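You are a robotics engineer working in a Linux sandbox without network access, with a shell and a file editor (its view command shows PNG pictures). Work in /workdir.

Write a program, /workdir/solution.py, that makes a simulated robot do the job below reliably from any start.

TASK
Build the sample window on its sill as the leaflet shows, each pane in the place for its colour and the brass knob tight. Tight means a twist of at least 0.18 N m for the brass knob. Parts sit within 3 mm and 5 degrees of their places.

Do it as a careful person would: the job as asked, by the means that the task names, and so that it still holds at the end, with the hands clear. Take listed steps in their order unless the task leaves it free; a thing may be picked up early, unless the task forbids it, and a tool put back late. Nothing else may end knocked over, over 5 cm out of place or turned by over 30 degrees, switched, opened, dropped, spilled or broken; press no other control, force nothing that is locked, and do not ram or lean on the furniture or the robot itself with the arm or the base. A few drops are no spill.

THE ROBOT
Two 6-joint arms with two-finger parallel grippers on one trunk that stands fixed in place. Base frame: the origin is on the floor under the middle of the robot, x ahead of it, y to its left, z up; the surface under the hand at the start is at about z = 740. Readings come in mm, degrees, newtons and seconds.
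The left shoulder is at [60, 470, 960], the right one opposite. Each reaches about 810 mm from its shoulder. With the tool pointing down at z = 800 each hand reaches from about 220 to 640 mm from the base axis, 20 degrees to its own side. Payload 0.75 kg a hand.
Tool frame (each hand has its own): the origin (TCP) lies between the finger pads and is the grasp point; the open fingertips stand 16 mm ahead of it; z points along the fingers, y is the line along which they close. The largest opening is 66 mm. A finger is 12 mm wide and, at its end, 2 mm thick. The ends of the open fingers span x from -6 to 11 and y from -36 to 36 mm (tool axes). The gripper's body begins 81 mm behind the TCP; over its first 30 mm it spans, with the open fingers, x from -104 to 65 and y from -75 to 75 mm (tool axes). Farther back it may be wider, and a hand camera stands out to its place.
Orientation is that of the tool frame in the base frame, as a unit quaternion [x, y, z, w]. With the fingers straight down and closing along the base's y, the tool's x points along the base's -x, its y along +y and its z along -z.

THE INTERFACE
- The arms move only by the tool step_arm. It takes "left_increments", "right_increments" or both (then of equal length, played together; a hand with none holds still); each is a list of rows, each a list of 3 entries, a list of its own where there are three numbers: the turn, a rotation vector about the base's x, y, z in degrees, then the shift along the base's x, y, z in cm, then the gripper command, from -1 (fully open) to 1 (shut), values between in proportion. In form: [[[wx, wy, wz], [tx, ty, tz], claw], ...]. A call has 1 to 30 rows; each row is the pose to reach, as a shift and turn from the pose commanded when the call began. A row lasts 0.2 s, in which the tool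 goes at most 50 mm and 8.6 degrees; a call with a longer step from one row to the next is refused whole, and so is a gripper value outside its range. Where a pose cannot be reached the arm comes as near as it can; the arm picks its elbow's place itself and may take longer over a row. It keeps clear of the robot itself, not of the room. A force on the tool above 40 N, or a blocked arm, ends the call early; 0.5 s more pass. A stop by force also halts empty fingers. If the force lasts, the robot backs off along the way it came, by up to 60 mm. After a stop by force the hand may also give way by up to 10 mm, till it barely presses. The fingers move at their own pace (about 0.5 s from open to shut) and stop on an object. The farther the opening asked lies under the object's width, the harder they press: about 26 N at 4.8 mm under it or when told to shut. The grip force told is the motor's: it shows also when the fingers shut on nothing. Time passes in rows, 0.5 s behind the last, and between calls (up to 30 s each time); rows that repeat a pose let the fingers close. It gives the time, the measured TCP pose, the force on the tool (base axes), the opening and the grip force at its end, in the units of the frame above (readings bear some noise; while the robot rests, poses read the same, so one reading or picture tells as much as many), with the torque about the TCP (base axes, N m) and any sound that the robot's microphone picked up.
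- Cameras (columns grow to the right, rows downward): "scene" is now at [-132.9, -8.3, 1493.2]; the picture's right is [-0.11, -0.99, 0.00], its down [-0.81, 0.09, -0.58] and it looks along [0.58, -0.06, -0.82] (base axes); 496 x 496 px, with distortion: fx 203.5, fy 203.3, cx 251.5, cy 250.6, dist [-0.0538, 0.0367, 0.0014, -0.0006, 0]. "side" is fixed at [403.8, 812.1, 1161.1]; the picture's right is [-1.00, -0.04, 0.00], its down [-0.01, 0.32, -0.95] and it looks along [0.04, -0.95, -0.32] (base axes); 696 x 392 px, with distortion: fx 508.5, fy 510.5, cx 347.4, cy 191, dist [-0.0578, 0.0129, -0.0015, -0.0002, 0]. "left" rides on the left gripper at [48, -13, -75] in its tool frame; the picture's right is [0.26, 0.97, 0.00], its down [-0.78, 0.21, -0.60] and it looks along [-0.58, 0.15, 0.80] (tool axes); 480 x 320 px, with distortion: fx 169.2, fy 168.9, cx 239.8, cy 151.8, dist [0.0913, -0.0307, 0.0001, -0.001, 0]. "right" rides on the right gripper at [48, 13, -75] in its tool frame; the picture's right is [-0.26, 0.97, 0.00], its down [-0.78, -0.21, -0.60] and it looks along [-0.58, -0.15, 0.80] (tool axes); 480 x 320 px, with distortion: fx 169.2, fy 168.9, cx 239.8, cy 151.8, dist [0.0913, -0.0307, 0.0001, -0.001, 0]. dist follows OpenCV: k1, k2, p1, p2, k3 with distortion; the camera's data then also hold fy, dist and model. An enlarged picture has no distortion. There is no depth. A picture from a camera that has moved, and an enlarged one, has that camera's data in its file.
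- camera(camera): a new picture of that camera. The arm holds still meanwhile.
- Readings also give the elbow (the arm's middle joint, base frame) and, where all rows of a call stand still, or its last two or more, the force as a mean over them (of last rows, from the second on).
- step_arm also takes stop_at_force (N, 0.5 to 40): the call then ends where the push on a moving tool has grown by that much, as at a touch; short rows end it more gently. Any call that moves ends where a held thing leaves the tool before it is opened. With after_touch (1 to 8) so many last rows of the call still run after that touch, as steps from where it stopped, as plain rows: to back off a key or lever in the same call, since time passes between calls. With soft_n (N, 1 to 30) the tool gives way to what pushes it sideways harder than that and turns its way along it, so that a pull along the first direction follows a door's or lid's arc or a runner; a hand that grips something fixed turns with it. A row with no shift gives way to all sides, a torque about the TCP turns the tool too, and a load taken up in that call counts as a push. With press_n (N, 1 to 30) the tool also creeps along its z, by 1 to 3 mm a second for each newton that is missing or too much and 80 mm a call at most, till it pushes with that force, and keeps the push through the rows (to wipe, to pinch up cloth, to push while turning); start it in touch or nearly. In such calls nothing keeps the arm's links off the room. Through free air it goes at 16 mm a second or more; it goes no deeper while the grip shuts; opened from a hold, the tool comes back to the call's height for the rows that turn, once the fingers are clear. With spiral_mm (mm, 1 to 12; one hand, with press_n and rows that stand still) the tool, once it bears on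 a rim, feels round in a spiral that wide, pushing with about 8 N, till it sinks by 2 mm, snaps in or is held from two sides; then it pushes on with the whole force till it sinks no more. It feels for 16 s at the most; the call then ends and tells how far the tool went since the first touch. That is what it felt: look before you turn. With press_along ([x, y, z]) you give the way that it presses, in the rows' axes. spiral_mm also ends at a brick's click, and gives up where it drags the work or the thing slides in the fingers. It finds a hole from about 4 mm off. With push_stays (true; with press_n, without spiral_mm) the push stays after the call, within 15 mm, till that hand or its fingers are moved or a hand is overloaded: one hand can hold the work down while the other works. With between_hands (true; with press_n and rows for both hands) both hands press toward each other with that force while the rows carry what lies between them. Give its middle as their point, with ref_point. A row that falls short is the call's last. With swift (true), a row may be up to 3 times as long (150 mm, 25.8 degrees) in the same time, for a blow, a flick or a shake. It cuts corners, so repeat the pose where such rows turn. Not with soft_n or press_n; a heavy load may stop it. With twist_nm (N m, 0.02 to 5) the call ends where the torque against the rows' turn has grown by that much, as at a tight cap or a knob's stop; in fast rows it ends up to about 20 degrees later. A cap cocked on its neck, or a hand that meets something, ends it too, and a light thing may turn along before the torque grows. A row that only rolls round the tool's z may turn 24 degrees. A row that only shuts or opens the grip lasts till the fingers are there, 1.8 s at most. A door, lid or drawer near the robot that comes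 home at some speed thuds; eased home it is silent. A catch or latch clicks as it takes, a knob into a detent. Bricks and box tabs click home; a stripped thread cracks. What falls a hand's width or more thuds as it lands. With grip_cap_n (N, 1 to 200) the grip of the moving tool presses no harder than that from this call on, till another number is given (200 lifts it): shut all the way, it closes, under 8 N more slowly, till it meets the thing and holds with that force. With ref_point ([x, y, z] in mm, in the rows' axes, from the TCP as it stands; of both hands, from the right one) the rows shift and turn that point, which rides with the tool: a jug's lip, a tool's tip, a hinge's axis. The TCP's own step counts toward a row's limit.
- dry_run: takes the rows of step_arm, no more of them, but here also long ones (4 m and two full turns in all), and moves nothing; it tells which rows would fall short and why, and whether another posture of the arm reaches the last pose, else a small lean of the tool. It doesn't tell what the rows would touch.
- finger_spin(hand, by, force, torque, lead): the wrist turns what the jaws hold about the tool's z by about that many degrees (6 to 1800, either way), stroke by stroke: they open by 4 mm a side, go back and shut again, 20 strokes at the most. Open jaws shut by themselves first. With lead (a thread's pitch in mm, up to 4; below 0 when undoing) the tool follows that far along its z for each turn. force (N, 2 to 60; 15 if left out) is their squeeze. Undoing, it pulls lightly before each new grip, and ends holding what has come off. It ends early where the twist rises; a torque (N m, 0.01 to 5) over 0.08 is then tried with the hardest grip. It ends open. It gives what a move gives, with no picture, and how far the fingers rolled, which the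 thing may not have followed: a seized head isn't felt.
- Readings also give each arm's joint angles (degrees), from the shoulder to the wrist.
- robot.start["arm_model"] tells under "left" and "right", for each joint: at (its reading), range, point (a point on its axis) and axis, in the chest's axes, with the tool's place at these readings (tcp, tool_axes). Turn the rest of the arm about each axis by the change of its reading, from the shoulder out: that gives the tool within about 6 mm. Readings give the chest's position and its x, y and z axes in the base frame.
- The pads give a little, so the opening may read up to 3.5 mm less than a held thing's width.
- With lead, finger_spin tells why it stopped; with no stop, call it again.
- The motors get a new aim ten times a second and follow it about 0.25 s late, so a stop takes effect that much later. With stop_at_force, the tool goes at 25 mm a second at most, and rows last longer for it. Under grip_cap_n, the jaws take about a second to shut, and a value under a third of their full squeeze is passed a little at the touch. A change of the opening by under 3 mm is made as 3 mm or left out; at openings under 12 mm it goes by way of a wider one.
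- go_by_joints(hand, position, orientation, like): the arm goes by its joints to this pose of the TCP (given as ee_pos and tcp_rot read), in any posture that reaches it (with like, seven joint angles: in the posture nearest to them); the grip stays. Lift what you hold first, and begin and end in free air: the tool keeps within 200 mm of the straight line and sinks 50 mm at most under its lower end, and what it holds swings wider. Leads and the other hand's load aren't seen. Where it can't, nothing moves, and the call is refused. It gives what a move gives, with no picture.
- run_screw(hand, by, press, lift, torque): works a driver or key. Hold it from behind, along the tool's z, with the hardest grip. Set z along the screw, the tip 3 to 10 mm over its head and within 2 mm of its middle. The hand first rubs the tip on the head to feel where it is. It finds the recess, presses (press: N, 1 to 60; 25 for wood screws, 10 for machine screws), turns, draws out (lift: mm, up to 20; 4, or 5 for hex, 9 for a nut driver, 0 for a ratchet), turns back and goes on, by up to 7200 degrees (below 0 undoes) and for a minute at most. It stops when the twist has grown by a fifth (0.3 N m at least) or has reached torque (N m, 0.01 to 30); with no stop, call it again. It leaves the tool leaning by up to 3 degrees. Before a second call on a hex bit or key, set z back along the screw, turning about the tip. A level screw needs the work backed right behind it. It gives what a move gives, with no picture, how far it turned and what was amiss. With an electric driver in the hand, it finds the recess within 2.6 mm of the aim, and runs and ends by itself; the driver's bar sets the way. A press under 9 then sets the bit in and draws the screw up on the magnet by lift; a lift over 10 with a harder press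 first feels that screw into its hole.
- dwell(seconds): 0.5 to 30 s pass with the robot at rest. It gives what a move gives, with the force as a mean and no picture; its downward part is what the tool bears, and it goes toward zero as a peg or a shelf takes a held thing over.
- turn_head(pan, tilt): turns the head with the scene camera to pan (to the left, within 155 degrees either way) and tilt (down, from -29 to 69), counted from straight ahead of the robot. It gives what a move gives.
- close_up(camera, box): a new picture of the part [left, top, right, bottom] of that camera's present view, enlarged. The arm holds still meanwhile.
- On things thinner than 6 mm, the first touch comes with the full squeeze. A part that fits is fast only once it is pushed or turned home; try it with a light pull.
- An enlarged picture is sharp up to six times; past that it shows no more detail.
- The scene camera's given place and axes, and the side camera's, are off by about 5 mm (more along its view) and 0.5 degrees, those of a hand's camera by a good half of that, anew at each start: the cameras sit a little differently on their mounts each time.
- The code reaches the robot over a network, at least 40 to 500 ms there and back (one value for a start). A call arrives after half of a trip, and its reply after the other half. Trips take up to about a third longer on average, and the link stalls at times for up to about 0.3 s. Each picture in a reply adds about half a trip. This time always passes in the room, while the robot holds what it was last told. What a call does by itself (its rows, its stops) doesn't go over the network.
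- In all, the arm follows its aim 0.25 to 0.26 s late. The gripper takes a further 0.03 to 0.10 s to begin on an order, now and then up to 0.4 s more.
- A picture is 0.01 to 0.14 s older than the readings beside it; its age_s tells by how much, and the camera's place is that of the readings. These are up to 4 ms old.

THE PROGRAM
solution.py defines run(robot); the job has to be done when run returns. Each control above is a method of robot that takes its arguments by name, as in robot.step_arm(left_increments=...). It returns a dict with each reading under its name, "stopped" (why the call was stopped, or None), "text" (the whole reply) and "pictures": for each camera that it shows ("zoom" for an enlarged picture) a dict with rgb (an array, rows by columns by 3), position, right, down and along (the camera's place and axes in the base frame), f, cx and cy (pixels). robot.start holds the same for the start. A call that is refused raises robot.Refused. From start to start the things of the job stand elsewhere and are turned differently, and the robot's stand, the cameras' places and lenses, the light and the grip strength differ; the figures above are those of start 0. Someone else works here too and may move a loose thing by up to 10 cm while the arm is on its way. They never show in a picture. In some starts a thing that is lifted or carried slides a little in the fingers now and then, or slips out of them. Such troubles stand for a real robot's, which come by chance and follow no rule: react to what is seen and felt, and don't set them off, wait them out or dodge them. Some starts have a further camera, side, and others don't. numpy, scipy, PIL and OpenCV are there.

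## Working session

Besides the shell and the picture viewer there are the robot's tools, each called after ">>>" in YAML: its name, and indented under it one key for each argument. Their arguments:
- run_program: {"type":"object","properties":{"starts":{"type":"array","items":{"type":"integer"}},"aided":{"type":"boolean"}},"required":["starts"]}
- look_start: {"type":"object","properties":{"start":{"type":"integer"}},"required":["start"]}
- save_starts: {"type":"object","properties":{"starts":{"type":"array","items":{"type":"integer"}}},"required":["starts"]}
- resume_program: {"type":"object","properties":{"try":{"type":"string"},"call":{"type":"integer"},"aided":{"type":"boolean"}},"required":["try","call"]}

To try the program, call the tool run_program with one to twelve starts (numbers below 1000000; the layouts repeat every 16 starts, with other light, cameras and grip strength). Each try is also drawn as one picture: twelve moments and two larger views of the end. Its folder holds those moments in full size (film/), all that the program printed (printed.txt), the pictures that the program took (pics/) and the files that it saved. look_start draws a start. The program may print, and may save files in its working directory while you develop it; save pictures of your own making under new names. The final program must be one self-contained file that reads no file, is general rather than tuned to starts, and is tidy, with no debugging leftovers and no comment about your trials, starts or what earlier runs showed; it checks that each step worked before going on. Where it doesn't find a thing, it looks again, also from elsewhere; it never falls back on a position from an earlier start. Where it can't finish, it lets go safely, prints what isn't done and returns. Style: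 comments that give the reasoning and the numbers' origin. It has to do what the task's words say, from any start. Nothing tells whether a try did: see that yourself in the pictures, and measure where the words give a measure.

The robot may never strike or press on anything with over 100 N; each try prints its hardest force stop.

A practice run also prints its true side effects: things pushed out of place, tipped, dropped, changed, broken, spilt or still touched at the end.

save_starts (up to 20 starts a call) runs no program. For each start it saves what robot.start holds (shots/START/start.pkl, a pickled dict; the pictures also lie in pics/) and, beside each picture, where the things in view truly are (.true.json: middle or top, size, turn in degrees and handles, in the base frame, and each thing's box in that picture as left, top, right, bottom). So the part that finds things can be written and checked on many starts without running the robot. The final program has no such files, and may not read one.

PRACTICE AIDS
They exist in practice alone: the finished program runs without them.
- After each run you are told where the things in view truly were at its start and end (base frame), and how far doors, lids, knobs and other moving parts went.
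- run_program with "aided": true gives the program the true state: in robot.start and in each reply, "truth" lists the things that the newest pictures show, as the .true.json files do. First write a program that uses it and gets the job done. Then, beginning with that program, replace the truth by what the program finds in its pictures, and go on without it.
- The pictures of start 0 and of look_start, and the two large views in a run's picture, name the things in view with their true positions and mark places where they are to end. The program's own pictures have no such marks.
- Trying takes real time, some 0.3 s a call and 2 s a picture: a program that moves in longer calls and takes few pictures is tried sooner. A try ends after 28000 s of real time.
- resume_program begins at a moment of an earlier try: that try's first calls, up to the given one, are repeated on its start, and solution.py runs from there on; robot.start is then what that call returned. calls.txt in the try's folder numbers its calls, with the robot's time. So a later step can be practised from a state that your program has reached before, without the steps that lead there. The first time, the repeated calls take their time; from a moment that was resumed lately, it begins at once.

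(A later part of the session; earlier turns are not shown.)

```bash
cd /workdir; cat src/d_world.py src/e_rig.py
```

```text
# ---------------------------------------------------------------- the estimate of robot and parts

# Errors of one arm and their size before any picture: its joints' zeros (the wrist's make up most
# of the stated 2 to 6 degrees), their give under gravity, their play (which changes with each
# move), the seat of its fingers and that of its camera.
ARM_ERRORS = {'zero': np.radians([1, .6, .6, 2, 2, 2.5]), 'flex': np.full(6, .4 * DEG), 'play': np.full(6, .07 * DEG),
              'tool': spread(.8, .3), 'mount': spread(2.2, .3)}
PADS = np.array([3, 0, -1.5, 0, -.3 * DEG, 0])  # "the tool" here is the TCP moved to the pads' middle line
PARTS = {'sill': 'sill', 'post block': 'post block', 'pane block': 'pane block', 'mullion': 'mullion',
         'near stile': 'stile', 'far stile': 'stile', 'first bar': 'bar', 'second bar': 'bar',
         'rail': 'rail', 'knob': 'knob', 'leaflet': 'leaflet', 'level': 'level', **{tint: tint for tint in OPACITY}}
STILES, BARS, OBSTACLES = ('far stile', 'near stile'), ('first bar', 'second bar'), {'leaflet', 'level'}
SEEN = .3  # of a part's edges 0.4 to 0.9 match where it is, and under 0.3 where it is not
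# How a part's edges fit some pictures: their points, the share matched, and a score that favours
# many matched lines over long ones, as it is the short ones that tell how far a part has slid.
Match = collections.namedtuple('Match', 'count share score', defaults=(0, 0, 0))


@functools.cache
def corners_of(name):
    return np.vstack([s.corners for s in SHAPES[PARTS[name]]])


@functools.cache
def middle_of(name):
    solids = SHAPES[PARTS[name]]
    return np.average([s.middle for s in solids], 0, [s.half.prod() for s in solids])


class World:
    """A Kalman filter over the robot's errors and the parts' poses.

    A part's pose is kept relative to its carrier: the table (None), a hand or another part.
    """

    def __init__(self):
        sizes = {'scene': spread(4, .5)}
        sizes.update({(hand, k): v for hand in SIDES for k, v in ARM_ERRORS.items()})
        self.errors = {key: np.zeros(6) for key in sizes}
        self.errors.update({(hand, 'tool'): PADS.copy() for hand in SIDES})
        sizes.update({name: spread(1, 1) for name in PARTS})
        self.slot = {key: slice(6 * i, 6 * i + 6) for i, key in enumerate(sizes)}
        self.cov = np.diag(np.concatenate(list(sizes.values())) ** 2)
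        self.carrier, self.relative, self.free_spots = {}, {}, []
        self.fallen = set()  # parts that have had a fall, and so may be taken for lying on another side
        self.joints, self.opening, self.mount, self.scene_camera = {}, {}, {}, None
        self.table = box((330, 680), pm(480), (TABLE - 20, TABLE), 'table')  # within reach; measured later
        self.rng = np.random.default_rng(0)

    def snapshot(self):
        return {key: getattr(self, key).copy() for key in ('errors', 'cov', 'carrier', 'relative')}

    def restore(self, snapshot):
        vars(self).update({key: value.copy() for key, value in snapshot.items()})

    def bent_chain(self, hand, q):
        """The arm's true frames at these readings, the joints' motions and gravity's levers."""
        frames = chain(hand, q)
        axes = np.array([f[:3, 'xyz'.index(a)] for f, a in zip(frames, JOINT_AXES)])
        pivots = np.array([f[:3, 3] for f in frames[:6]])
        levers = np.cross(axes, backed(frames[6], HAND / 2)[:3, 3] - pivots)[:, 2] / 500
        e = {k: self.errors[hand, k] for k in ARM_ERRORS}
        *frames, tcp = chain(hand, q + e['zero'] + e['play'] + e['flex'] * levers)
        return frames + [tcp @ nudge(e['tool'])], np.c_[np.cross(pivots, axes), axes].T, levers

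    def locate(self, name, joints=None):
        """Pose of a hand or part, and its motion about the base origin per change of the state."""
        if name is None:
            return np.eye(4), np.zeros((6, len(self.cov)))
        if name in SIDES:
            frames, motions, levers = self.bent_chain(name, (joints or self.joints)[name])
            slopes = np.zeros((6, len(self.cov)))
            slopes[:, self.slot[name, 'tool']] = adjoint(frames[6])
            slopes[:, self.slot[name, 'zero']] = slopes[:, self.slot[name, 'play']] = motions
            slopes[:, self.slot[name, 'flex']] = motions * levers
            return frames[6], slopes
        pose, slopes = self.locate(self.carrier[name], joints)
        pose = pose @ self.relative[name]
        slopes[:, self.slot[name]] += adjoint(pose)
        return pose, slopes

    def camera(self, camera, joints=None):
        if camera == 'scene':
            key, (pose, slopes) = 'scene', self.locate(None)
            pose = self.scene_camera
        else:
            key, (pose, slopes) = (camera, 'mount'), self.locate(camera, joints)
            pose = pose @ inv(nudge(self.errors[camera, 'tool'])) @ self.mount[camera]
            slopes[:, self.slot[camera, 'tool']] = 0
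        pose = pose @ nudge(self.errors[key])
        slopes[:, self.slot[key]] += adjoint(pose)
        return pose, slopes

    def pose(self, name):
        return self.locate(name)[0]

    def doubt(self, name, against):
        """Standard deviations of a part's pose relative to another, in its own axes."""
        pose, slopes = self.locate(name)
        slopes = adjoint(inv(pose)) @ (slopes - self.locate(against)[1])
        return np.sqrt(np.diag(slopes @ self.cov @ slopes.T))

    def readings_for(self, hand, pose):
        """The joint readings at which the tool truly has this pose; NaN if it is too far."""
        q = inverse(hand, frame(10 * unit(shoulder(hand) - pose[:3, 3])) @ pose)  # a guess, surer in reach
        for _ in range(5):
            if np.isnan(q).any():
                break
            q = inverse(hand, pose @ inv(self.bent_chain(hand, q)[0][6]) @ forward(hand, q))
        return q

    def put(self, name, carrier, relative, sizes, about=np.eye(4)):
        """Starts a part's estimate afresh."""
        self.carrier[name], self.relative[name] = carrier, relative
        self.cov[self.slot[name]] = self.cov[:, self.slot[name]] = 0
        self.loosen(name, sizes, about)

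    def load_of(self, carrier):
        return [name for name, its in self.carrier.items() if its == carrier]

    def forget(self, name):
        for part in self.load_of(name):
            self.forget(part)
        del self.carrier[name], self.relative[name]

    def loosen(self, name, sizes, about=np.eye(4)):
        """Adds doubt to a part's pose, about and along the axes of a frame in the part."""
        root = adjoint(about) * sizes
        self.cov[self.slot[name], self.slot[name]] += root @ root.T

    def moved(self, hand, q):
        """Takes new joint readings; the farther the arm went, the less is known of its play."""
        if hand in self.joints:
            kept, slot = np.exp(-np.abs(q - self.joints[hand]).max() / (30 * DEG)), self.slot[hand, 'play']
            self.errors[hand, 'play'] *= kept
            self.cov[slot] *= kept
            self.cov[:, slot] *= kept
            self.cov[slot, slot] += np.diag(ARM_ERRORS['play'] ** 2 * (1 - kept ** 2))
        self.joints[hand] = q

    def held(self, hand):
        return next(iter(self.load_of(hand)), None)

    def pieces(self, names, joints=None):
        poses = {name: self.locate(name, joints)[0] for name in names}
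        return [(name, pose, s) for name, pose in poses.items() for s in SHAPES[PARTS[name]]]

    def scene(self, picture):
        """All that a picture may show, as (name, pose, solid)."""
        scene = [('table', np.eye(4), self.table), ('deck', np.eye(4), DECK)] + self.pieces(self.carrier, picture['joints'])
        for hand in SIDES:
            frames = self.bent_chain(hand, picture['joints'][hand])[0]
            own = hand == picture['camera']
            scene += [(hand if own and s.stuff == 'finger' else 'robot', pose, s)
                      for pose, s in fingers(frames[6], picture['opening'][hand], FINGER_SOLIDS)]
            if not own:
                scene += [('robot', frames[6], s) for s in HAND_BODY + [LENS_BOX[hand]]]
                scene += [('robot', frames[k], s) for k, s in ARM_LINKS.items()]
        return scene

    def measure(self, picture, names, root):
        """One picture's edge points as rows of the fit; root spans the present doubt."""
        camera, camera_slopes = self.camera(picture['camera'], picture['joints'])
        scene = self.scene(picture)
        edges = visible_edges(picture, camera, scene, names)
        if not len(edges['point']):
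            return None
        owners, push = np.array([name for name, _, _ in scene])[edges['piece']], edge_slopes(picture, camera, edges)
        slopes = -push @ camera_slopes
        for name in set(owners):
            slopes[owners == name] += push[owners == name] @ self.locate(name, picture['joints'])[1]
        # Points of one line share its error; the shapes themselves are good to some 0.15 mm.
        _, line, count = np.unique(edges['line'], return_inverse=True, return_counts=True)
        noise = np.hypot(.6, np.where(owners == picture['camera'], .6, .15) * norm(push[:, :3], 1))
        return (slopes, *edge_matches(picture, edges, norm(slopes @ root, 1)), count[line] ** -.5, noise, owners)

    def absorb(self, pictures, names=None):
        """Fits the state to the pictures. Gives the Match of each part with its load."""
        names = set(self.carrier) - OBSTACLES | set(SIDES) if names is None else set(names)
        root, seen = np.linalg.cholesky(self.cov), collections.defaultdict(Match)
        unroot, total, doubt = np.linalg.inv(root), np.zeros(len(root)), root
        groups = [np.linalg.qr((self.camera(c)[1] @ root).T)[0] for c in sorted({p['camera'] for p in pictures})]
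        keys = [(hand, 'mount') for hand in SIDES if hand in names] + [name for name in self.carrier if name in names]
        groups += [np.linalg.qr(unroot[:, self.slot[key]])[0] for key in keys]
        for attempt in range(6):
            rows = [r for r in (self.measure(p, names, doubt) for p in pictures) if r]
            if not rows:
                return seen
            slopes, offsets, weights, share, noise, owners = (np.concatenate(c) for c in zip(*rows))
            fit = EdgeFit(slopes @ root, offsets, weights, share, noise, -total)
            step, information, matched = fit.solve(groups if attempt == 0 else [], self.rng)
            total += step
            change = root @ step
            for key in self.errors:
                self.errors[key] = self.errors[key] + change[self.slot[key]]
            for name in self.relative:
                self.relative[name] = self.relative[name] @ nudge(change[self.slot[name]])
            doubt = root @ np.linalg.cholesky(np.linalg.inv(information))
            if np.percentile(np.abs(fit.slopes @ step), 98) < 1.5:
                break
        self.cov = doubt @ doubt.T
        for name in names:
            its = np.isin(owners, [name, *self.load_of(name)])
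            if its.any():
                weight = share[its] ** 1.5
                seen[name] = Match(its.sum(), matched[its].mean(), weight @ (matched[its] - SEEN - .05) / np.sqrt(weight.sum()))
        return seen
# ---------------------------------------------------------------- moving and looking

# Each joint stops this far short of its aim (dry friction), and gravity holds it this far off;
# both were read from slow sweeps. The sag is learnt further from every free move.
FRICTION = np.radians([.17, 1.25, .38, .22, .3, .1])
SAG = np.radians([0, -1.4, -.4, 0, 0, 0])
# Every row that moves lands off by chance, by this much (standard deviation of repeated moves).
SCATTER = spread(.4, .1)
FULL_OPENING = 66


class Setback(Exception):
    """A step did not work out; the job looks again and takes it anew."""


def between(a, b, share):
    """The pose that share of the way from a to b."""
    return a @ nudge(gap(a, b) * share)


class Rig:
    """The robot's controls, in terms of true poses."""

    def __init__(self, robot):
        self.robot, self.world = robot, World()
        self.aim, self.sag = {}, {hand: SAG.copy() for hand in SIDES}
        self.claw, self.bite = dict.fromkeys(SIDES, -1.), dict.fromkeys(SIDES, 0)
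        self.lenses = robot.start['pictures']
        self.read(robot.start)
        for hand in SIDES:
            self.aim[hand] = self.world.joints[hand]
            self.world.mount[hand] = inv(forward(hand, self.aim[hand])) @ camera_pose(self.lenses[hand])
        self.world.scene_camera = camera_pose(self.lenses['scene'])

    def read(self, reply):
        self.reply = reply
        for hand in SIDES:
            axes = Rotation.from_quat(reply[hand + '_tcp_rot']).as_matrix()
            self.take_pose(hand, frame(reply[hand + '_ee_pos'], axes))
            self.world.opening[hand] = reply[hand + '_grip_width']

    def take_pose(self, hand, pose):
        q = inverse(hand, pose)
        if not np.isnan(q).any():
            self.world.moved(hand, q)

    def play(self, hand, aims):
        """Sends joint aims as rows. False if the robot cut them short."""
        steps = [self.aim[hand]]
        for aim in aims:
            step = gap(forward(hand, steps[-1]), forward(hand, aim))
            count = int(max(norm(step[:3]) / 45, norm(step[3:]) / (7.5 * DEG))) + 1
            steps += list(np.linspace(steps[-1], aim, count + 1)[1:])
        for first in range(1, len(steps), 30):
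            start, rows = forward(hand, self.aim[hand]), []
            for aim in steps[first:first + 30]:
                pose = forward(hand, aim)
                swing = Rotation.from_matrix(pose[:3, :3] @ start[:3, :3].T).as_rotvec(degrees=True)
                rows.append([swing.tolist(), ((pose - start)[:3, 3] / 10).tolist(), self.claw[hand]])
            self.read(self.robot.step_arm(**{hand + '_increments': rows}))
            self.aim[hand] = aim
            cut = self.reply['stopped'] or any(s in self.reply['text'] for s in ('now the measured', 'out of reach'))
            if cut:
                # Rows count from the commanded pose, which a cut leaves unknown; so it is set anew.
                self.aim[hand] = self.world.joints[hand] + self.sag[hand]
                with contextlib.suppress(self.robot.Refused):
                    self.jump(hand, forward(hand, self.aim[hand]))
            for side in SIDES:
                name = self.world.held(side)
                if name and self.claw[side] == 1 and self.world.opening[side] < self.bite[side] - 2.5:
                    self.world.forget(name)
                    raise Setback(f'the {name} slipped out of the {side} hand')
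            if cut:
                return False
        return True

    def leads(self, hand, path):
        """The aims for a path of joint readings, each ahead by its friction, and that friction's sign."""
        aims, last, drive = [], self.world.joints[hand], np.zeros(6)
        for q in path:
            drive = np.clip(drive + (q - last) / (.08 * DEG), -1, 1)
            aims.append(q + self.sag[hand] + FRICTION * drive)
            last = q
        return aims, drive

    def glide(self, hand, path, free=True):
        """Follows joint readings and ends with no joint strained. free: nothing is touched on the way."""
        aims, drive = self.leads(hand, path)
        done = self.play(hand, aims + aims[-1:] * 2 + [path[-1] + self.sag[hand]])
        if done and free:
            self.sag[hand] += .5 * (np.abs(drive) > .9) * np.clip(path[-1] - self.world.joints[hand], -DEG, DEG)
        return done

    def travel(self, hand, corners):
        """Goes through joint readings at up to 30 mm and 6 degrees a row, easing in and out."""
        path = []
        for a, b in zip([self.world.joints[hand]] + corners, corners):
            poses = [forward(hand, q) for q in np.linspace(a, b, 9)]
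            steps = np.array([gap(p, q) for p, q in zip(poses, poses[1:])])
            count = int(8 * max(norm(steps[:, :3], 1).max() / 30, norm(steps[:, 3:], 1).max() / (6 * DEG))) + 2
            t = np.arange(1, count + 1) / count
            path += list(a + (b - a) * (t - np.sin(2 * np.pi * t) / (4 * np.pi))[:, None])
        if not self.glide(hand, path):
            raise Setback(f'the {hand} arm was stopped on its way')

    def slide(self, hand, target, step=8, free=True, start=None):
        """Moves the tool along a straight line to a true pose, step mm a row."""
        start = self.world.pose(hand) if start is None else start
        way = gap(start, target)
        count = int(max(norm(way[:3]) / step, norm(way[3:]) / (step * .4 * DEG))) + 1
        path = [self.world.readings_for(hand, between(start, target, k / count)) for k in range(1, count + 1)]
        if min(map(joint_room, path)) < -2 * DEG:
            raise Setback(f'the {hand} arm cannot reach there')
        return self.glide(hand, path, free)

    def reach(self, hand, target, points, tolerance, step=5):
        """Slides to a pose, and corrects until points of the tool are within tolerance of theirs."""
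        for attempt in range(8):
            if not self.slide(hand, target, step):
                break
            miss = apply(self.world.pose(hand), points) - apply(target, points)
            if norm(miss * (1, 1, .6), 1).max() < tolerance * (1 + attempt / 8):
                return
        raise Setback(f'the {hand} hand does not get to its place')

    def swoop(self, hand, target, trim, tips):
        """Rises, then comes down on a pose so that every joint slides in the last row.

        A row's scatter is a few tenths of a mm only if all joints follow it; with some of them
        stuck it grows to 2 mm. trim: what earlier swoops fell short by. Gives this one's share.
        """
        q, pose = self.world.readings_for(hand, target), target
        scatter = norm([self.world.readings_for(hand, pose @ nudge(d)) - q for d in np.diag(SCATTER)], 0)
        down = q - self.world.readings_for(hand, raised(pose, 1))
        way = np.where(down + scatter * (0, .1, .1, 0, 0, 0) > 0, 1, -1)
        for height in range(4, 20):
            stroke = way * np.maximum(4 * scatter, np.abs(down) * height)
            if (apply(forward(hand, q - stroke), tips) - apply(forward(hand, q), tips))[:, 2].min() > 3:
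                break
        aim, slack = q + self.sag[hand] + FRICTION * way + trim, 2 * FRICTION * way
        top = aim - slack - 1.6 * stroke
        self.play(hand, [top, top, top + slack * (0, .5, 0, 0, 0, 0), top + slack * (.5, .9, .5, .5, .5, .5),
                         aim - stroke, aim, aim])
        self.feel(hand)
        return q - self.world.joints[hand]

    def dip(self, hand, depth):
        """One row straight down from a swoop's end, whose joints have no slack left to take up."""
        q = self.world.joints[hand]
        aim = self.aim[hand] + self.world.readings_for(hand, raised(self.world.pose(hand), -depth)) - q
        self.play(hand, [aim, aim])

    def grip(self, hand, opening, rows=4):
        self.claw[hand], self.bite[hand] = float(np.clip(1 - 2 * opening / FULL_OPENING, -1, 1)), 0
        self.play(hand, [self.aim[hand]] * rows)
        self.bite[hand] = self.world.opening[hand]

    def twist(self, hand, point):
        """The torque (N m) on the tool about the upright through a point, from the last reply."""
        lever = (self.world.pose(hand)[:3, 3] - point) / 1000
        return self.reply[hand + '_moment'][2] + np.cross(lever, self.reply[hand + '_contact_force'])[2]

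    def jump(self, hand, pose):
        """Goes by joints to a pose as read; after that the commanded pose is known exactly."""
        q, sign = inverse(hand, pose), -SIDES[hand]
        like = np.insert(np.degrees(q) * [sign, 1, 1, sign, 1, sign], 2, 0)
        self.read(self.robot.go_by_joints(hand=hand, position=pose[:3, 3].tolist(), like=like.tolist(),
                                          orientation=Rotation.from_matrix(pose[:3, :3]).as_quat().tolist()))
        self.aim[hand] = q

    def pixels(self, camera, points):
        """Where points fall in the camera's own, distorted picture, and which of them it shows."""
        lens = self.lenses[camera]
        seen = apply(inv(self.world.camera(camera)[0]), points)
        flat = seen[:, :2] / np.maximum(seen[:, 2:], 1)
        r2 = np.minimum((flat ** 2).sum(1, keepdims=True), 2.5)
        k1, k2 = lens.get('dist', (0, 0))[:2]
        pixels = flat * (1 + k1 * r2 + k2 * r2 ** 2) * lens['f'] + [lens['cx'], lens['cy']]
        return pixels, (seen[:, 2] > 10) & (pixels > 0).all(1) & (pixels < lens['rgb'].shape[1::-1]).all(1)

    def shoot(self, camera, points=None, margin=0):
        """A close-up of some points and margin mm round them (None if out of view), or of all."""
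        size = np.array(self.lenses[camera]['rgb'].shape[1::-1])
        low, high = np.zeros(2), size
        if points is not None:
            shifts = np.vstack([np.zeros(3), np.eye(3), -np.eye(3)]) * margin
            pixels, shown = self.pixels(camera, (np.reshape(points, (-1, 1, 3)) + shifts).reshape(-1, 3))
            if not shown.any():
                return None
            low, high = pixels[shown].min(0), pixels[shown].max(0)
        span = size * np.clip(((high - low) / size).max(), 1 / 6, 1)  # sharp up to six times
        corner = np.clip((low + high - span) / 2, 0, size - span)
        reply = self.robot.close_up(camera=camera, box=np.round(np.r_[corner, corner + span]).astype(int).tolist())
        picture = dict(reply['pictures']['zoom'], camera=camera)
        if camera in SIDES:
            self.take_pose(camera, camera_pose(picture) @ inv(self.world.mount[camera]))
        return dict(picture, joints=dict(self.world.joints), opening=dict(self.world.opening))

    def feel(self, hand):
        """Reads the hand's pose from a picture, which gives it with less noise than a move does."""
        self.shoot(hand)

    def shots(self, *views):
        """Close-ups, each given as shoot's arguments."""
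        return [picture for picture in (self.shoot(*view) for view in views) if picture]
```

```bash
cd /workdir; cat dev/knobtest.py; cat dev/tr.py; cat dev/t_a.py; cat dev/t_drop.py dev/drops1.py; cat dev/mk.sh dev/build.sh; sed -n 288,326p src/h_job.py
```

```text
exec(open('/workdir/dev/tr.py').read())
import time,io,contextlib as cl
out=[]
CASES=[('034_start68',[46,493,557,601]),('034_start66',[209])]
def crop(w,p,name,size=240,mm=25):
    cam=w.camera(p['camera'],p['joints'])[0]; c=project(p,cam,centre(w,name)); r=p['f']*mm/norm(cam[:3,3]-centre(w,name)); s=size/2/r
    M=np.array([[s,0,size/2-s*c[0]],[0,s,size/2-s*c[1]]]); q=dict(p,rgb=cv2.warpAffine(p['rgb'],M,(size,size),flags=cv2.INTER_CUBIC),f=p['f']*s,cx=s*p['cx']+M[0,2],cy=s*p['cy']+M[1,2])
    return overlay(w,q)
if sys.argv[0].endswith('knobtest.py'):
  for run,looks in CASES:
    L=load_log('/workdir/runs/'+run)
    for i in looks:
        w=world_of(L['looks'][i+1]); w.fallen={'knob'}; pics=L['looks'][i]['pictures']; f=Finder(w); t=time.time()
        poses=f.lies('knob',pics)
        if not poses: continue
        pose=f.poise(poses[0],pics); print(run,i,'%.0fs'%(time.time()-t))
        w.put('knob',*next(rests_like('knob',pose))); q=pics[-1] if pics[-1]['f']>300 and pics[-1]['camera']!='scene' else pics[1]; out.append(crop(w,q,'knob')); m=w.absorb(pics)['knob']; out.append(crop(w,q,'knob')); print('    ',centre(w,'knob'),pose[:3,2],w.pose('knob')[:3,2],m)
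  grid(out,6,'/tmp/a.png')
exec(open('/workdir/dev/lib.py').read())
TN={'window mullion':['mullion'],'window stile':list(STILES),'frosted pane':['frosted'],'bronze pane':['bronze'],'tinted pane':['blue'],'solar pane':['green'],'glazing bar':list(BARS),'head rail':['rail'],'brass knob':['knob'],'window sill':['sill'],'post block':['post block'],'pane block':['pane block']}
def world_of(look):
    w=World(); w.__dict__.update(copy.deepcopy(look['before'])); w.table=Solid(w.table,'table'); return w
def centre(w,n):
    c=np.vstack([s.corners for s in SHAPES[PARTS[n]]]); return apply(w.pose(n),(c.min(0)+c.max(0))/2)
def truth_at(L,call):
    out={}
    for k,a,r in L['calls'][max(0,call-4):call]:
        got={}
        for t in r.get('truth',[]): got.setdefault(t['name'],[]).append(t)
        out.update(got)
    return out
def errors(L,i):
    w=world_of(L['looks'][i+1]); call=L['looks'][i]['call']; out={}
    for name,ts in truth_at(L,call).items():
        for t in ts:
            ns=[n for n in TN.get(name,[]) if n in w.carrier]
            if ns:
                n=min(ns,key=lambda n:norm(centre(w,n)-t['centre'])); out[n]=centre(w,n)-t['centre']
    return out
if __name__=='__main__' and sys.argv[0].endswith('tr.py'):
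    L=load_log(sys.argv[1])
    for i in range(int(sys.argv[2]),int(sys.argv[3])+1): print(i,L['looks'][i]['call'],' '.join('%s %s'%(n,np.round(e,1)) for n,e in errors(L,i).items() if len(sys.argv)<5 or any(a in n for a in sys.argv[4:])))

import traceback
def run(robot):
    tap = Tap(robot); TAP[0] = tap
    try:
        if STATE: job = load_state(tap, STATE)
        else:
            job = Job(tap); job.at = 0
        if 'prepare' in globals(): prepare(job)
        for k, (needed, *step) in enumerate(job.steps()):
            if k < job.at: continue
            if k >= UPTO: break
            job.at = k; save_state(job, tap, '%02d' % k)
            try: job.attempt(*step)
            except Setback as e:
                print('GAVE UP', e)
                if needed: break
        save_state(job, tap, 'end')
        if UPTO > 18: job.clear_up(); print('UNDONE', job.undone())
    except Exception: traceback.print_exc(file=__import__('sys').stdout)
    dump(tap); print('\n' * 3000)
def prepare(job):
    plan = dict(DROPS.get(which_layout(job.robot.start['truth']), {})); tap = job.robot; real = tap.step_arm; gone = collections.Counter(); print('DROPS', plan)
    def step_arm(**a):
        for hand in SIDES:
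            rows, name = a.get(hand + '_increments'), job.world.held(hand)
            key = name and next((k for k in plan if k in name), None)
            if rows and key and rows[0][2] == 1:
                pts = np.array([[0, 0, 0]] + [r[1] for r in rows]) * 10; far = gone[name] + np.cumsum(norm(np.diff(pts, axis=0), 1)); gone[name] = far[-1]
                if far[-1] > plan[key]:
                    k = int(np.argmax(far > plan.pop(key))); claw = 1 - 2 * (job.world.opening[hand] + 5) / 66
                    rows = rows[:k] + [[*rows[min(k + j, len(rows) - 1)][:2], claw] for j in range(3)]
                    real(**{hand + '_increments': rows[-30:]}); r = real(**{hand + '_increments': [[[0, 0, 0], [0, 0, 0], 1]] * 4})
                    print('INJECT drop', name, 'at', job.world.pose(name)[:3, 3], [(t['centre'], t['yaw'], t.get('tilt')) for t in r.get('truth', []) if name in TN.get(t['name'], [])])
                    return dict(r, stopped='injected')
        return real(**a)
    tap.step_arm = step_arm
TN={'window mullion':['mullion'],'window stile':list(STILES),'frosted pane':['frosted'],'bronze pane':['bronze'],'tinted pane':['blue'],'solar pane':['green'],'glazing bar':list(BARS),'head rail':['rail'],'brass knob':['knob']}
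DROPS = {2: {'mullion': 38, 'bar': 38, 'knob': 38}, 3: {'stile': 38, 'rail': 38, 'bar': 200}, 4: {'bronze': 38, 'green': 38, 'rail': 200, 'knob': 200}, 5: {'stile': 200, 'frosted': 38, 'blue': 38}}
#!/bin/bash
# usage: mk.sh tail upto [state.pkl]
cd /workdir; python3 - "$2" "$3" > /tmp/state.py <<'P'
import sys,zlib,base64,pickle
print('UPTO =',sys.argv[1])
if sys.argv[2]:
    b=open(sys.argv[2],'rb').read(); print('STATE =',repr(base64.b64encode(zlib.compress(b)).decode())); print('call',pickle.loads(b)['call'],file=sys.stderr)
else: print('STATE = None')
P
dev/build.sh dev/devtools.py dev/layouts.py /tmp/state.py $1
#!/bin/bash
# usage: build.sh tail-file...
cd /workdir; cat src/[a-y]_*.py "$@" > solution.py; python3 -m py_compile solution.py && wc -l solution.py
            self.clasp(hand, name, grip)
            self.shove(hand, block, shift)
            self.release(hand)
            self.absorb(self.watch(hand, block), (block, SLID))
            print('   pulled', gap(self.origins[block], world.pose(block)) / spread(1, 1))
        return bool(plan)

    def shove(self, hand, block, shift):
        """Slides a block over the table; the soft arm lags, so a second stroke makes up for that."""
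        world = self.world
        start = world.pose(hand)
        self.rig.slide(hand, frame(shift) @ start, 2.5, False)
        lag = (shift - (world.pose(hand) - start)[:3, 3]) * (1, 1, 0)
        self.rig.slide(hand, frame(shift + lag * min(1, 10 / norm(lag))) @ start, 2.5, False, frame(shift) @ start)
        world.relative[block] = frame((world.pose(hand) - start)[:3, 3] * (1, 1, 0)) @ world.relative[block]
        world.loosen(block, spread((4, 4, 0), (0, 0, 4)))

    def push_back(self, block):
        """Returns a block to within 25 mm of where it stood."""
        rig, world = self.rig, self.world
        for _ in range(3):
            shift = (self.origins[block] - world.pose(block))[:3, 3] * (1, 1, 0)
            plan = self.planner.push(block, shift) if norm(shift) > 25 else None
            print('push', shift, plan is not None)
            if plan is None:
                return
            hand, tool = plan[0], inv(world.pose(block)) @ plan[1]
            self.park(OTHER[hand])
            rig.grip(hand, FULL_OPENING, 3)
            ahead = frame(-NEAR * unit(shift))
            self.go(hand, backed(ahead @ world.pose(block) @ tool, BACK))
            self.absorb(self.watch(hand, block), (block, SLID))
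            rig.reach(hand, ahead @ world.pose(block) @ tool, [(0, 0, TIP)], 3)
            rig.slide(hand, world.pose(block) @ tool, 2.5, False)
            self.shove(hand, block, shift)
            rig.slide(hand, backed(frame(-5 * unit(shift)) @ world.pose(hand), BACK), 4)
            self.absorb(self.watch(hand, block), (block, SLID))

    # ------------------------------------------------------------ building
```

```bash
cd /workdir; cat src/c_edges.py; cat dev/falltest.py; ls runs | tail -30
```

```text
# ---------------------------------------------------------------- edges in pictures

def camera_pose(picture):
    axes = np.array([picture['right'], picture['down'], picture['along']]).T
    return frame(picture['position'], Rotation.from_matrix(axes).as_matrix())


def project(picture, camera, points):
    seen = apply(inv(camera), points)
    return seen[..., :2] / np.maximum(seen[..., 2:], 1e-3) * picture['f'] + [picture['cx'], picture['cy']]


def rays(picture, camera, pixels):
    flat = (pixels - [picture['cx'], picture['cy']]) / picture['f']
    ways = np.c_[flat, np.ones(len(flat))] @ camera[:3, :3].T
    return ways / norm(ways, 1)[:, None]


def cast(scene, eye, ways):
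    """Traces rays through (name, pose, solid) pieces.

    Gives depth, piece and normal of the first hit, the colour seen, and the first opaque piece.
    """
    count = len(ways)
    depth, piece, normal = np.full((2, count), np.inf), np.full((2, count), -1), np.zeros((2, count, 3))
    for k, (_, pose, solid) in enumerate(scene):
        centre = apply(pose, solid.middle) - eye
        near = np.flatnonzero(centre @ centre - (ways @ centre) ** 2 < solid.half @ solid.half)
        if not len(near):
            continue
        faces = solid.planes[:, :3] @ pose[:3, :3].T
        slant = ways[near] @ faces.T
        slant[np.abs(slant) < 1e-12] = 1e-12
        along = -(solid.planes[:, 3] + faces @ (eye - pose[:3, 3])) / slant
        entries = np.where(slant < 0, along, -np.inf)
        entry, layer = entries.max(1), int(solid.stuff in OPACITY)
        hit = (entry < np.where(slant > 0, along, np.inf).min(1)) & (entry > 0) & (entry < depth[layer, near])
        i = near[hit]
        depth[layer, i], piece[layer, i], normal[layer, i] = entry[hit], k, faces[entries.argmax(1)[hit]]
    glass = depth[1] < depth[0]
    colours = np.array([COLOURS[s.stuff] for _, _, s in scene] + [COLOURS['unknown']], float)
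    cover = (np.array([OPACITY.get(s.stuff, 1) for _, _, s in scene] + [0])[piece[1]] * glass)[:, None]
    colour = colours[piece[0]] * (.74 + .26 * normal[0, :, 2:]) * (1 - cover) + .85 * cover * colours[piece[1]]
    first = glass.astype(int), np.arange(count)
    return depth[first], piece[first], normal[first], colour, piece[0]


def edge_points(picture, camera, scene, names, spacing=7):
    """Points on the named things' edges, spacing pixels apart: place, direction, piece, edge."""
    size, found = np.array(picture['rgb'].shape[1::-1]), [np.zeros((0, 8))]
    for k, (name, pose, solid) in enumerate(scene):
        if name not in names:
            continue
        corners = apply(pose, solid.corners)
        depth, pixels = apply(inv(camera), corners)[:, 2], project(picture, camera, corners)
        if depth.max() < 10 or depth.min() > 10 and ((pixels.max(0) < 0) | (pixels.min(0) > size)).any():
            continue
        for e, (a, b) in enumerate(solid.edges):
            length = norm(pixels[a] - pixels[b])
            if length < 2.5:
                continue
            n = int(np.clip(length / spacing, 1, 300))
            t = (np.arange(n) + .5) / n
            if min(depth[a], depth[b]) > 10:
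                t = t * depth[a] / (t * depth[a] + (1 - t) * depth[b])
            line = corners[b] - corners[a]
            found.append(np.c_[corners[a] + t[:, None] * line, np.tile([*unit(line), k, e], (n, 1))])
    found = np.vstack(found)
    pixels = project(picture, camera, found[:, :3])
    ahead = apply(inv(camera), found[:, :3])[:, 2] > 15
    return found[ahead & (pixels > 5).all(1) & (pixels < size - 6).all(1)]


def visible_edges(picture, camera, scene, names):
    """Those edge points that should show, with their pixel, normal and expected colour step."""
    found = edge_points(picture, camera, scene, names)
    points, own, eye = found[:, :3], found[:, 6].astype(int), camera[:3, 3]
    pixels = project(picture, camera, points)
    along = project(picture, camera, points + .1 * found[:, 3:6]) - pixels
    across = along[:, ::-1] * [1, -1] / (norm(along, 1)[:, None] + 1e-12)
    # Four rays across each point tell what lies on both sides, and whether that is wide enough.
    probes = np.vstack([pixels + k * across for k in (-2.5, -.3, .3, 2.5)])
    depth, piece, normal, colour, behind = (a.reshape(4, len(points), *a.shape[1:])
                                            for a in cast(scene, eye, rays(picture, camera, probes)))
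    distance = norm(points - eye, 1)
    close = .5 + 6 * distance / picture['f']
    labels = {}
    surface = np.array([labels.setdefault((n, s.stuff), len(labels)) for n, _, s in scene] + [-1])[piece]
    stuffs = np.array([s.stuff for _, _, s in scene] + ['unknown'])
    facing = (normal[:-1] * normal[1:]).sum(2)
    same = surface[1] == surface[2]
    jump = np.abs(np.minimum(depth[1], 1e5) - np.minimum(depth[2], 1e5)) > 2 * close
    shows = (((piece[1:3] == own) & (np.abs(depth[1:3] - distance) < close)).any(0)
             & (depth[1:3].min(0) > distance - close) & (surface[0] == surface[1]) & (surface[2] == surface[3])
             & (~same | ((facing[1] < .75) | jump) & (facing[0] > .9) & (facing[2] > .9) & (stuffs[own] != 'finger'))
             & ~(stuffs[piece] == 'robot').any(0))
    edges = dict(point=points, pixel=pixels, across=across, piece=own, line=own * 1000 + found[:, 7],
                 step=np.log(colour[3] / colour[0]), vague=(stuffs[behind] == 'unknown').any(0))
    return {k: v[shows] for k, v in edges.items()}


# Log colour as brightness, red against blue, and green against both.
OPPONENTS = np.array([[1, 1, 1], [1.5, 0, -1.5], [-1, 2, -1]]).T / 3


def edge_matches(picture, edges, doubt, keep=5):
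    """The likeliest picture edges across each point (doubt: pixels): offsets and weights."""
    reach = int(np.clip(3 * doubt.max() + 2, 5, 70))
    steps = np.arange(-reach - 3, reach + 4.)
    line = edges['pixel'][:, None] + steps[:, None] * edges['across'][:, None]
    along, image, profile = edges['across'][:, None, ::-1] * [1, -1], picture['rgb'].astype(np.float32), 0
    for k in range(-2, 3):
        at = (line + k * along).astype(np.float32)
        profile += cv2.remap(image, at[..., 0], at[..., 1], cv2.INTER_LINEAR, borderMode=cv2.BORDER_REPLICATE) / 5
    slope = norm(profile[:, 3:-1] - profile[:, 1:-3], 2)
    before, here, after = slope[:, :-2], slope[:, 1:-1], slope[:, 2:]
    offset = steps[3:-3] + .5 * (before - after) / np.minimum(before - 2 * here + after, -1e-6)
    log = np.log(profile + 6)
    step = (log[:, 5:-1] + log[:, 6:] - log[:, 1:-5] - log[:, :-6]) / 2 @ OPPONENTS
    expected = (edges['step'] @ OPPONENTS)[:, None]
    # Shading changes brightness much more than hue; an unknown background leaves both open.
    width = ([.25, .06, .04] + [.25, .35, .35] * np.abs(expected) + edges['vague'][:, None, None] * [.6, .4, .3])
    contrast = norm(step * [1, 2, 2], 2)
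    weight = ((here > before) & (here >= after)) * np.exp(-.5 * (((step - expected) / width) ** 2).sum(2))
    weight *= contrast ** 2 / (contrast ** 2 + .08 ** 2) * here ** 2 / (here ** 2 + 8 ** 2)
    best = np.argsort(-weight * np.exp(-.5 * (steps[3:-3] / (2 * doubt[:, None] + 3)) ** 2), 1)[:, :keep]
    return np.take_along_axis(offset, best, 1), np.take_along_axis(weight, best, 1)


def edge_slopes(picture, camera, edges):
    """How far each point moves across its edge (pixels) per small motion about the base origin."""
    seen, across = apply(inv(camera), edges['point']), edges['across']
    push = np.c_[across, -(across * seen[:, :2]).sum(1) / seen[:, 2]] * picture['f'] / seen[:, 2:] @ camera[:3, :3].T
    return np.c_[push, np.cross(edges['point'], push)]


class EdgeFit:
    """Robust fit of a state with unit prior to edge points that each have several matches."""
    STRAY = .03  # weight of the guess that none of a point's matches is its edge

    def __init__(self, slopes, offsets, weights, share, noise, prior):
        self.slopes, self.offsets, self.weights = slopes, offsets, weights
        self.share, self.noise, self.prior = share, noise, prior

    def likeness(self, moved, width, rows=slice(None)):
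        return self.weights[rows] * np.exp(-.5 * ((moved[..., None] - self.offsets[rows]) / width[:, None]) ** 2)

    def merit(self, moved, width, rows=slice(None)):
        return (self.share[rows] * np.log1p(self.likeness(moved, width, rows).sum(-1) / self.STRAY)).sum(-1)

    def value(self, state):
        return self.merit(self.slopes @ state, 1.5 * self.noise) - .5 * norm(state - self.prior) ** 2

    def settle(self, state, blurs):
        """Reweighted least squares from coarse to fine: state, information, matched share."""
        for blur in blurs:
            width = np.hypot(self.noise, blur)
            trust = self.likeness(self.slopes @ state, width)
            trust /= trust.sum(1, keepdims=True) + self.STRAY
            gain = self.share / width ** 2
            information = np.eye(len(state)) + (self.slopes.T * gain * trust.sum(1)) @ self.slopes
            state = np.linalg.solve(information, self.prior + self.slopes.T @ (gain * (trust * self.offsets).sum(1)))
        return state, information, trust.sum(1)

    def solve(self, groups, rng):
        """Settles from where it stands, then from random starts within each group of directions."""
        best = self.settle(np.zeros(len(self.prior)), (2, 1.4, 1, .5, 0, 0))
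        for ways in groups:
            slopes = self.slopes @ ways
            doubt = norm(slopes, 1)
            rows = rng.permutation(np.flatnonzero(doubt > 1.5))[:250]
            if len(rows) < 5:
                continue
            start, tries = best[0], rng.normal(size=(1200, ways.shape[1])) * rng.uniform(.3, 1.5, (1200, 1))
            merits = self.merit(self.slopes[rows] @ start + tries @ slopes[rows].T,
                                np.hypot(self.noise, .25 * doubt)[rows], rows) - .5 * (tries ** 2).sum(1)
            for k in np.argsort(-merits)[:5]:
                found = self.settle(start + ways @ tries[k], [b * doubt for b in (.25, .18, .12, .07, .04, .02, 0, 0)])
                if self.value(found[0]) > self.value(best[0]):
                    best = found
        return best


exec(open('/workdir/dev/tr.py').read())
import time
def show(w,name,pics,out):
    p=w.pose(name); print('   ->',centre(w,name),'axes up',p[2,:3],'yaw x %.0f z %.0f'%(np.degrees(np.arctan2(p[1,0],p[0,0])),np.degrees(np.arctan2(p[1,2],p[0,2]))))
    out+= [overlay(w,q) for q in pics]
def far(L,i,name,out):
    w=world_of(L['looks'][i]); w.fallen={name}; pics=L['looks'][i]['pictures']; f=Finder(w); w.forget(name); t=time.time()
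    poses=f.lies(name,pics); print(len(poses),'poses %.0fs'%(time.time()-t)); f.reconsider(name,pics,[g for p in poses for g in rests_like(name,p)]); w.absorb(pics); show(w,name,pics[1:2],out); return w
def close(L,i,name,out,w0=None):
    w=world_of(L['looks'][i]); w.fallen={name}; pics=L['looks'][i]['pictures']; f=Finder(w)
    if w0: w.relative[name]=w0.relative[name]
    f.reconsider(name,pics,list(rests_like(name,w.pose(name)))); w.absorb(pics); show(w,name,pics[-3:],out)
if __name__=='__main__':
    out=[]
    for s,name,a,bs in ((66,'first bar',210,[234]),(67,'first bar',195,[198]),(69,'near stile',84,[116]),(68,'knob',46,[493,557,601])):
        L=load_log('/workdir/runs/034_start%d'%s); print('=====',s,[ (t['centre'],t['yaw'],t.get('tilt')) for n,ts in truth_at(L,L['looks'][a]['call']).items() if name in TN.get(n,[]) for t in ts])
        w=far(L,a,name,out)
        for b in bs: close(L,b,name,out,w)
    grid(out,6,'/tmp/a.png')
027_start41
027_start42
027_start43
028_start42
029_start44
029_start45
029_start46
029_start47
029_start48
029_start49
029_start50
029_start51
029_start56
029_start57
029_start58
029_start59
030_start60
030_start61
030_start62
030_start63
031_start64
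031_start65
031_start72
031_start76
032_start62
033_start62
034_start66
034_start67
034_start68
034_start69
```

```bash
cd /workdir; grep -n -i "setback\|slipped\|fetch\|knob" runs/029_start58/printed.txt | head -40; cat dev/devtools.py | head -90; cat dev/lib.py
```

```text
14:   search knob 4.7 0.27
30:   search knob 4.8 0.27
31:  look 8 (#10) 0.2s s s s blue 36 0.61, bronze 43 0.58, far stile 49 0.91, first bar 112 0.76, frosted 32 0.46, green 42 0.58, knob 26 0.75, mullion 49 0.82, near stile 59 0.90, pane block 243 0.67, post block 236 0.86, rail 196 0.90, second bar 99 0.89, sill 318 0.82
32:  look 9 (#27) 0.1s l far stile 28 0.63, first bar 3 0.70, knob 2 0.71, left 39 0.93, mullion 28 0.55, near stile 34 0.77, post block 107 0.69, rail 22 0.85, second bar 6 0.80, sill 17 0.70
35:  look 12 (#27) 0.1s l l far stile 21 0.93, knob 3 0.55, left 41 0.95, mullion 23 0.91, post block 73 0.89, sill 401 0.84
36:  look 13 (#27) 0.2s l l bronze 3 0.95, far stile 18 0.58, first bar 9 0.75, green 1 0.72, knob 25 0.64, left 97 0.92, pane block 13 0.85, post block 42 0.72, rail 67 0.60, sill 483 0.78
39:  look 15 (#46) 0.1s r blue 10 0.96, first bar 7 0.64, frosted 16 0.66, green 17 0.61, knob 4 0.76, mullion 4 0.88, near stile 8 0.70, pane block 54 0.69, post block 37 0.79, rail 25 0.91, right 39 0.87, sill 43 0.78
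40:  look 16 (#46) 0.2s r r blue 13 0.15, frosted 21 0.66, knob 10 0.62, pane block 44 0.54, rail 42 0.64, right 95 0.91, sill 233 0.81
42:  look 18 (#46) 0.2s r r blue 9 0.96, bronze 21 0.61, first bar 3 0.75, frosted 16 0.83, green 21 0.59, knob 26 0.46, pane block 95 0.73, right 37 0.92, sill 263 0.90
43:  look 19 (#46) 0.2s r r far stile 16 0.85, first bar 5 0.49, knob 27 0.55, mullion 19 0.87, near stile 9 0.55, pane block 17 0.72, post block 68 0.84, rail 81 0.72, right 94 0.93, second bar 19 0.87, sill 448 0.74
44:  look 20 (#46) 0.2s r r first bar 21 0.59, knob 36 0.52, pane block 19 0.90, rail 30 0.84, right 86 0.92, second bar 54 0.85, sill 358 0.83
50:fetch knob R w27 at(0,20) tilt 25 az 46 camdn [ 260. -100.]
51:  look 21 (#52) 0.1s s r r knob 112 0.53, right 94 0.95, sill 492 0.66
52:   search knob 5.4 0.27
53:  look 22 (#52) 0.3s s r r knob 118 0.50, right 95 0.95, sill 491 0.67
54:  look 23 (#57) 0.2s s r r knob 110 0.56, right 113 0.94, sill 583 0.58
55:   search knob 5.5 0.23
56:  look 24 (#57) 0.4s s r r knob 103 0.61, right 113 0.94, sill 587 0.58
58:  look 25 (#63) 0.2s s r r knob 106 0.56, right 196 0.70, sill 437 0.71
59:  look 26 (#63) 0.2s s r r knob 113 0.60, right 203 0.71, sill 437 0.71
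61:SETBACK the knob slipped out of the right hand
80:   search knob 2.8 0.16
81:  look 39 (#71) 0.2s s s s blue 36 0.59, bronze 43 0.57, far stile 48 0.89, first bar 109 0.80, frosted 31 0.51, green 42 0.58, knob 11 0.72, mullion 49 0.83, near stile 59 0.92, pane block 242 0.67, post block 229 0.88, rail 199 0.90, second bar 97 0.90, sill 322 0.82
82:fetch knob R w27 at(0,20) tilt 10 az 1 camdn [ 290. -260.]
83:  look 40 (#76) 0.3s s r r blue 2 0.92, first bar 10 0.67, knob 64 0.46, pane block 18 0.60, rail 65 0.91, right 94 0.79, sill 634 0.71
84:   search knob 3.4 0.18
85:  look 41 (#76) 0.4s s r r blue 2 0.92, first bar 10 0.67, knob 68 0.44, pane block 19 0.58, rail 65 0.91, right 95 0.80, sill 633 0.71
86:  look 42 (#81) 0.2s s r r first bar 10 0.65, knob 57 0.51, pane block 7 0.39, rail 65 0.92, right 106 0.89, sill 609 0.72
87:   search knob 2.8 0.19
88:  look 43 (#81) 0.4s s r r first bar 10 0.66, knob 61 0.45, pane block 7 0.39, rail 65 0.92, right 106 0.89, sill 610 0.72
90:  look 44 (#87) 0.4s s r r blue 5 0.74, knob 106 0.34, pane block 23 0.62, right 194 0.54, sill 611 0.72
91:  look 45 (#87) 0.6s s r r blue 5 0.75, knob 104 0.35, pane block 23 0.62, right 191 0.55, sill 611 0.72
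92:  look 46 (#91) 0.3s s r r first bar 109 0.86, frosted 16 0.53, knob 102 0.40, pane block 53 0.79, rail 15 0.95, right 193 0.62, sill 55 0.67
93:  look 47 (#91) 0.3s s r r first bar 109 0.86, frosted 16 0.50, knob 107 0.40, pane block 53 0.78, rail 15 0.95, right 198 0.61, sill 55 0.67
94:  look 48 (#95) 0.2s s r r first bar 132 0.86, frosted 2 0.15, knob 102 0.38, pane block 32 0.85, rail 25 0.92, right 199 0.62, sill 55 0.56
95:  look 49 (#95) 0.2s s r r first bar 132 0.86, frosted 2 0.15, knob 101 0.40, pane block 32 0.85, rail 25 0.92, right 197 0.63, sill 55 0.56
97:  look 50 (#103) 0.3s s r r bronze 4 0.41, first bar 131 0.87, knob 109 0.42, pane block 40 0.86, rail 25 0.92, right 74 0.92, sill 54 0.64
98:  look 51 (#103) 0.3s s r r bronze 4 0.41, first bar 131 0.87, knob 108 0.41, pane block 40 0.86, rail 25 0.92, right 74 0.92, sill 54 0.64
169:  look 83 (#278) 0.4s s s r r blue 1 0.93, bronze 8 0.93, far stile 376 0.83, first bar 72 0.75, green 9 0.83, knob 7 0.33, mullion 173 0.88, near stile 76 0.92, pane block 41 0.86, rail 432 0.89, right 394 0.83, second bar 19 0.84, sill 1120 0.77
173:  look 84 (#285) 0.6s s s r r blue 1 0.94, bronze 7 0.94, far stile 372 0.84, first bar 77 0.71, frosted 5 0.94, green 14 0.71, knob 7 0.34, mullion 173 0.87, near stile 76 0.93, pane block 51 0.83, rail 441 0.90, right 388 0.85, second bar 19 0.83, sill 1029 0.78
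# ---- development only
import pickle, copy, time, os
np.set_printoptions(precision=2, suppress=True, linewidth=200)
class Tap:
    def __init__(s, robot):
        s._r = robot; s.start = robot.start; s.Refused = robot.Refused; s.calls = []; s.n = 0
    def __getattr__(s, k):
        f = getattr(s._r, k)
        def call(**a):
            r = f(**a); s.n += 1
            s.calls.append((k, a, {x: v for x, v in r.items() if x != 'pictures'}))
            extra = [x for x in r.get('text', '').split('\n') if x and not x.startswith(('left_', 'right_', 'clock', 'chest', 'head pan', 'left joints allow', 'right joints allow', 'stops so far'))] if k not in ('close_up', 'camera') else []
            if extra or r.get('stopped'): print('   #%d' % s.n, k, r.get('stopped'), extra)
            return r
        return call
LOOKS = []
def overlay(world, p, scale=1):
    cam = world.camera(p['camera'], p['joints'])[0]; sc = world.scene(p)
    im = cv2.resize(p['rgb'], None, fx=scale, fy=scale, interpolation=cv2.INTER_CUBIC).copy()
    e = visible_edges(p, cam, sc, set(world.carrier) | set(SIDES))
    for u in e['pixel']: cv2.circle(im, tuple(np.round(((u + .5) * scale - .5) * 8).astype(int).tolist()), 6, (255, 0, 0), -1, cv2.LINE_AA, 3)
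    return im
_absorb = World.absorb
TAP = [None]
def absorb(self, pictures, names=None):
    before = copy.deepcopy({k: v.corners if k == 'table' else v for k, v in self.__dict__.items()}); t = time.process_time()
    out = _absorb(self, pictures, names)
    t = time.process_time() - t
    if TAP[0] is not None:
        n = len(LOOKS); LOOKS.append(0)
        with open('looks.pkl', 'ab') as f: pickle.dump(dict(before=before, pictures=[dict(p, rgb=cv2.imencode('.png', p['rgb'], [16, 1])[1]) if not p.get('_seen') else p['_seen'] for p in pictures], names=names, call=TAP[0].n, out={k: tuple(v) for k, v in out.items()}), f)
        for k, p in enumerate(pictures): p.setdefault('_seen', (n, k))
        print('  look %d (#%d) %.1fs' % (n, TAP[0].n, t), ' '.join(p['camera'][0] for p in pictures), ', '.join('%s %d %.2f' % (k, *v[:2]) for k, v in sorted(out.items())))
        ims = [overlay(self, p) for p in pictures[:4]]; H = max(i.shape[0] for i in ims)
        cv2.imwrite('look%03d.jpg' % n, np.hstack([np.pad(i, ((0, H - i.shape[0]), (0, 4), (0, 0))) for i in ims])[..., ::-1], [1, 88])
    return out
World.absorb = absorb
def dump(tap, extra=None):
    pickle.dump(dict(calls=tap.calls, start=tap.start, extra=extra), open('log.pkl', 'wb'))
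def at(x, y, z, yaw): return frame((x, y, z)) @ turn('z', yaw * DEG)
def from_truth(world, things):
    kind = {'window mullion': ('mullion', 768), 'frosted pane': ('frosted', 781), 'bronze pane': ('bronze', 781), 'tinted pane': ('blue', 781), 'solar pane': ('green', 781), 'head rail': ('rail', 749), 'brass knob': ('knob', 740), 'post block': ('post block', 768), 'window sill': ('sill', 770), 'pane block': ('pane block', 760)}
    stiles = ['near stile', 'far stile']; bars = ['first bar', 'second bar']
    for t in sorted(things, key=lambda t: t['centre'][0]):
        if t['name'] == 'window stile': n, z = stiles.pop(0), 768
        elif t['name'] == 'glazing bar': n, z = bars.pop(0), 748
        elif t['name'] in kind: n, z = kind[t['name']]
        else: continue
        world.put(n, None, at(*t['centre'][:2], z, t['yaw']), spread((3, 3, .5), (.2, .2, 2)))
def desc(hand,g,pose):
    T=pose@g.pose; c=apply(g.pose,(0,0,PAD))
    return '%s w%d at(%d,%d) tilt %d az %d cam%s'%(hand[0].upper(),g.width,round(c[0]),round(c[2]),round(np.degrees(np.arccos(np.clip(-T[2,2],-1,1)))),round(np.degrees(np.arctan2(T[1,2],T[0,2]))),'up' if T[2,0]>.05 else 'dn' if T[2,0]<-.05 else '')
def which_layout(truth):
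    c={t['name']:t['centre'] for t in truth}
    return min(LAY,key=lambda k:sum(norm(np.array(c[n][:2])-LAY[k][i][:2]) for i,n in enumerate(('window sill','post block','pane block')) if n in c))
def save_state(job, tap, label):
    d = dict(table=job.world.table.corners, seated={k: vars(v) for k, v in job.seats.items()}, world={k: v for k, v in job.world.__dict__.items() if k != 'table'}, rig={k: v for k, v in job.rig.__dict__.items() if k not in ('robot', 'world', 'reply')},
             job={k: v for k, v in job.__dict__.items() if k not in ('robot', 'rig', 'world', 'planner', 'finder', 'seats')}, call=tap.n)
    d['rig']['lenses'] = {c: dict(p, rgb=np.broadcast_to(np.uint8(0), p['rgb'].shape).shape) for c, p in d['rig']['lenses'].items()}
    dump(tap); pickle.dump(d, open('state_%s.pkl' % label.replace(' ', '_'), 'wb')); print('== %s (call %d, %.0f s)' % (label, tap.n, job.rig.reply['clock']))
def load_state(tap, blob):
    import base64, zlib
    d = pickle.loads(zlib.decompress(base64.b64decode(blob))); job = Job.__new__(Job); rig = Rig.__new__(Rig); w = World(); w.__dict__.update(d['world'])
    rig.__dict__.update(d['rig']); rig.lenses = {c: dict(p, rgb=np.zeros(p['rgb'], np.uint8)) for c, p in rig.lenses.items()}
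    rig.robot, rig.world = tap, w; job.__dict__.update(d['job']); job.robot, job.rig, job.world, job.planner = tap, rig, w, Planner(w); job.finder = Finder(w); w.table = Solid(d['table'], 'table'); job.seats = {k: Seat.__new__(Seat) for k in d['seated']}; [vars(job.seats[k]).update(v) for k, v in d['seated'].items()]; tap.n = d['call']
    rig.read(tap.dwell(seconds=.5)); return job

def load_log(d):
    L = pickle.load(open(d + '/log.pkl', 'rb'))
    if 'looks' not in L:
        L['looks'] = looks = []
        with open(d + '/looks.pkl', 'rb') as f:
            while f.peek(1):
                k = pickle.load(f); k['pictures'] = [looks[p[0]]['pictures'][p[1]] if isinstance(p, tuple) else dict(p, rgb=cv2.imdecode(p['rgb'], 1)) for p in k['pictures']]; looks.append(k)
    return L
import glob,sys
exec(''.join(open(f).read() for f in sorted(glob.glob('/workdir/src/[a-y]_*.py'))+['/workdir/dev/devtools.py']))
from PIL import Image
def grid(ims,cols,out):
    H=max(i.shape[0] for i in ims); W=max(i.shape[1] for i in ims)
    ims=[np.pad(i,((0,H-i.shape[0]),(0,W-i.shape[1]),(0,0))) for i in ims]; ims+=[ims[0]*0]*(-len(ims)%cols)
    Image.fromarray(np.vstack([np.hstack(ims[i:i+cols]) for i in range(0,len(ims),cols)])).save(out)
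```

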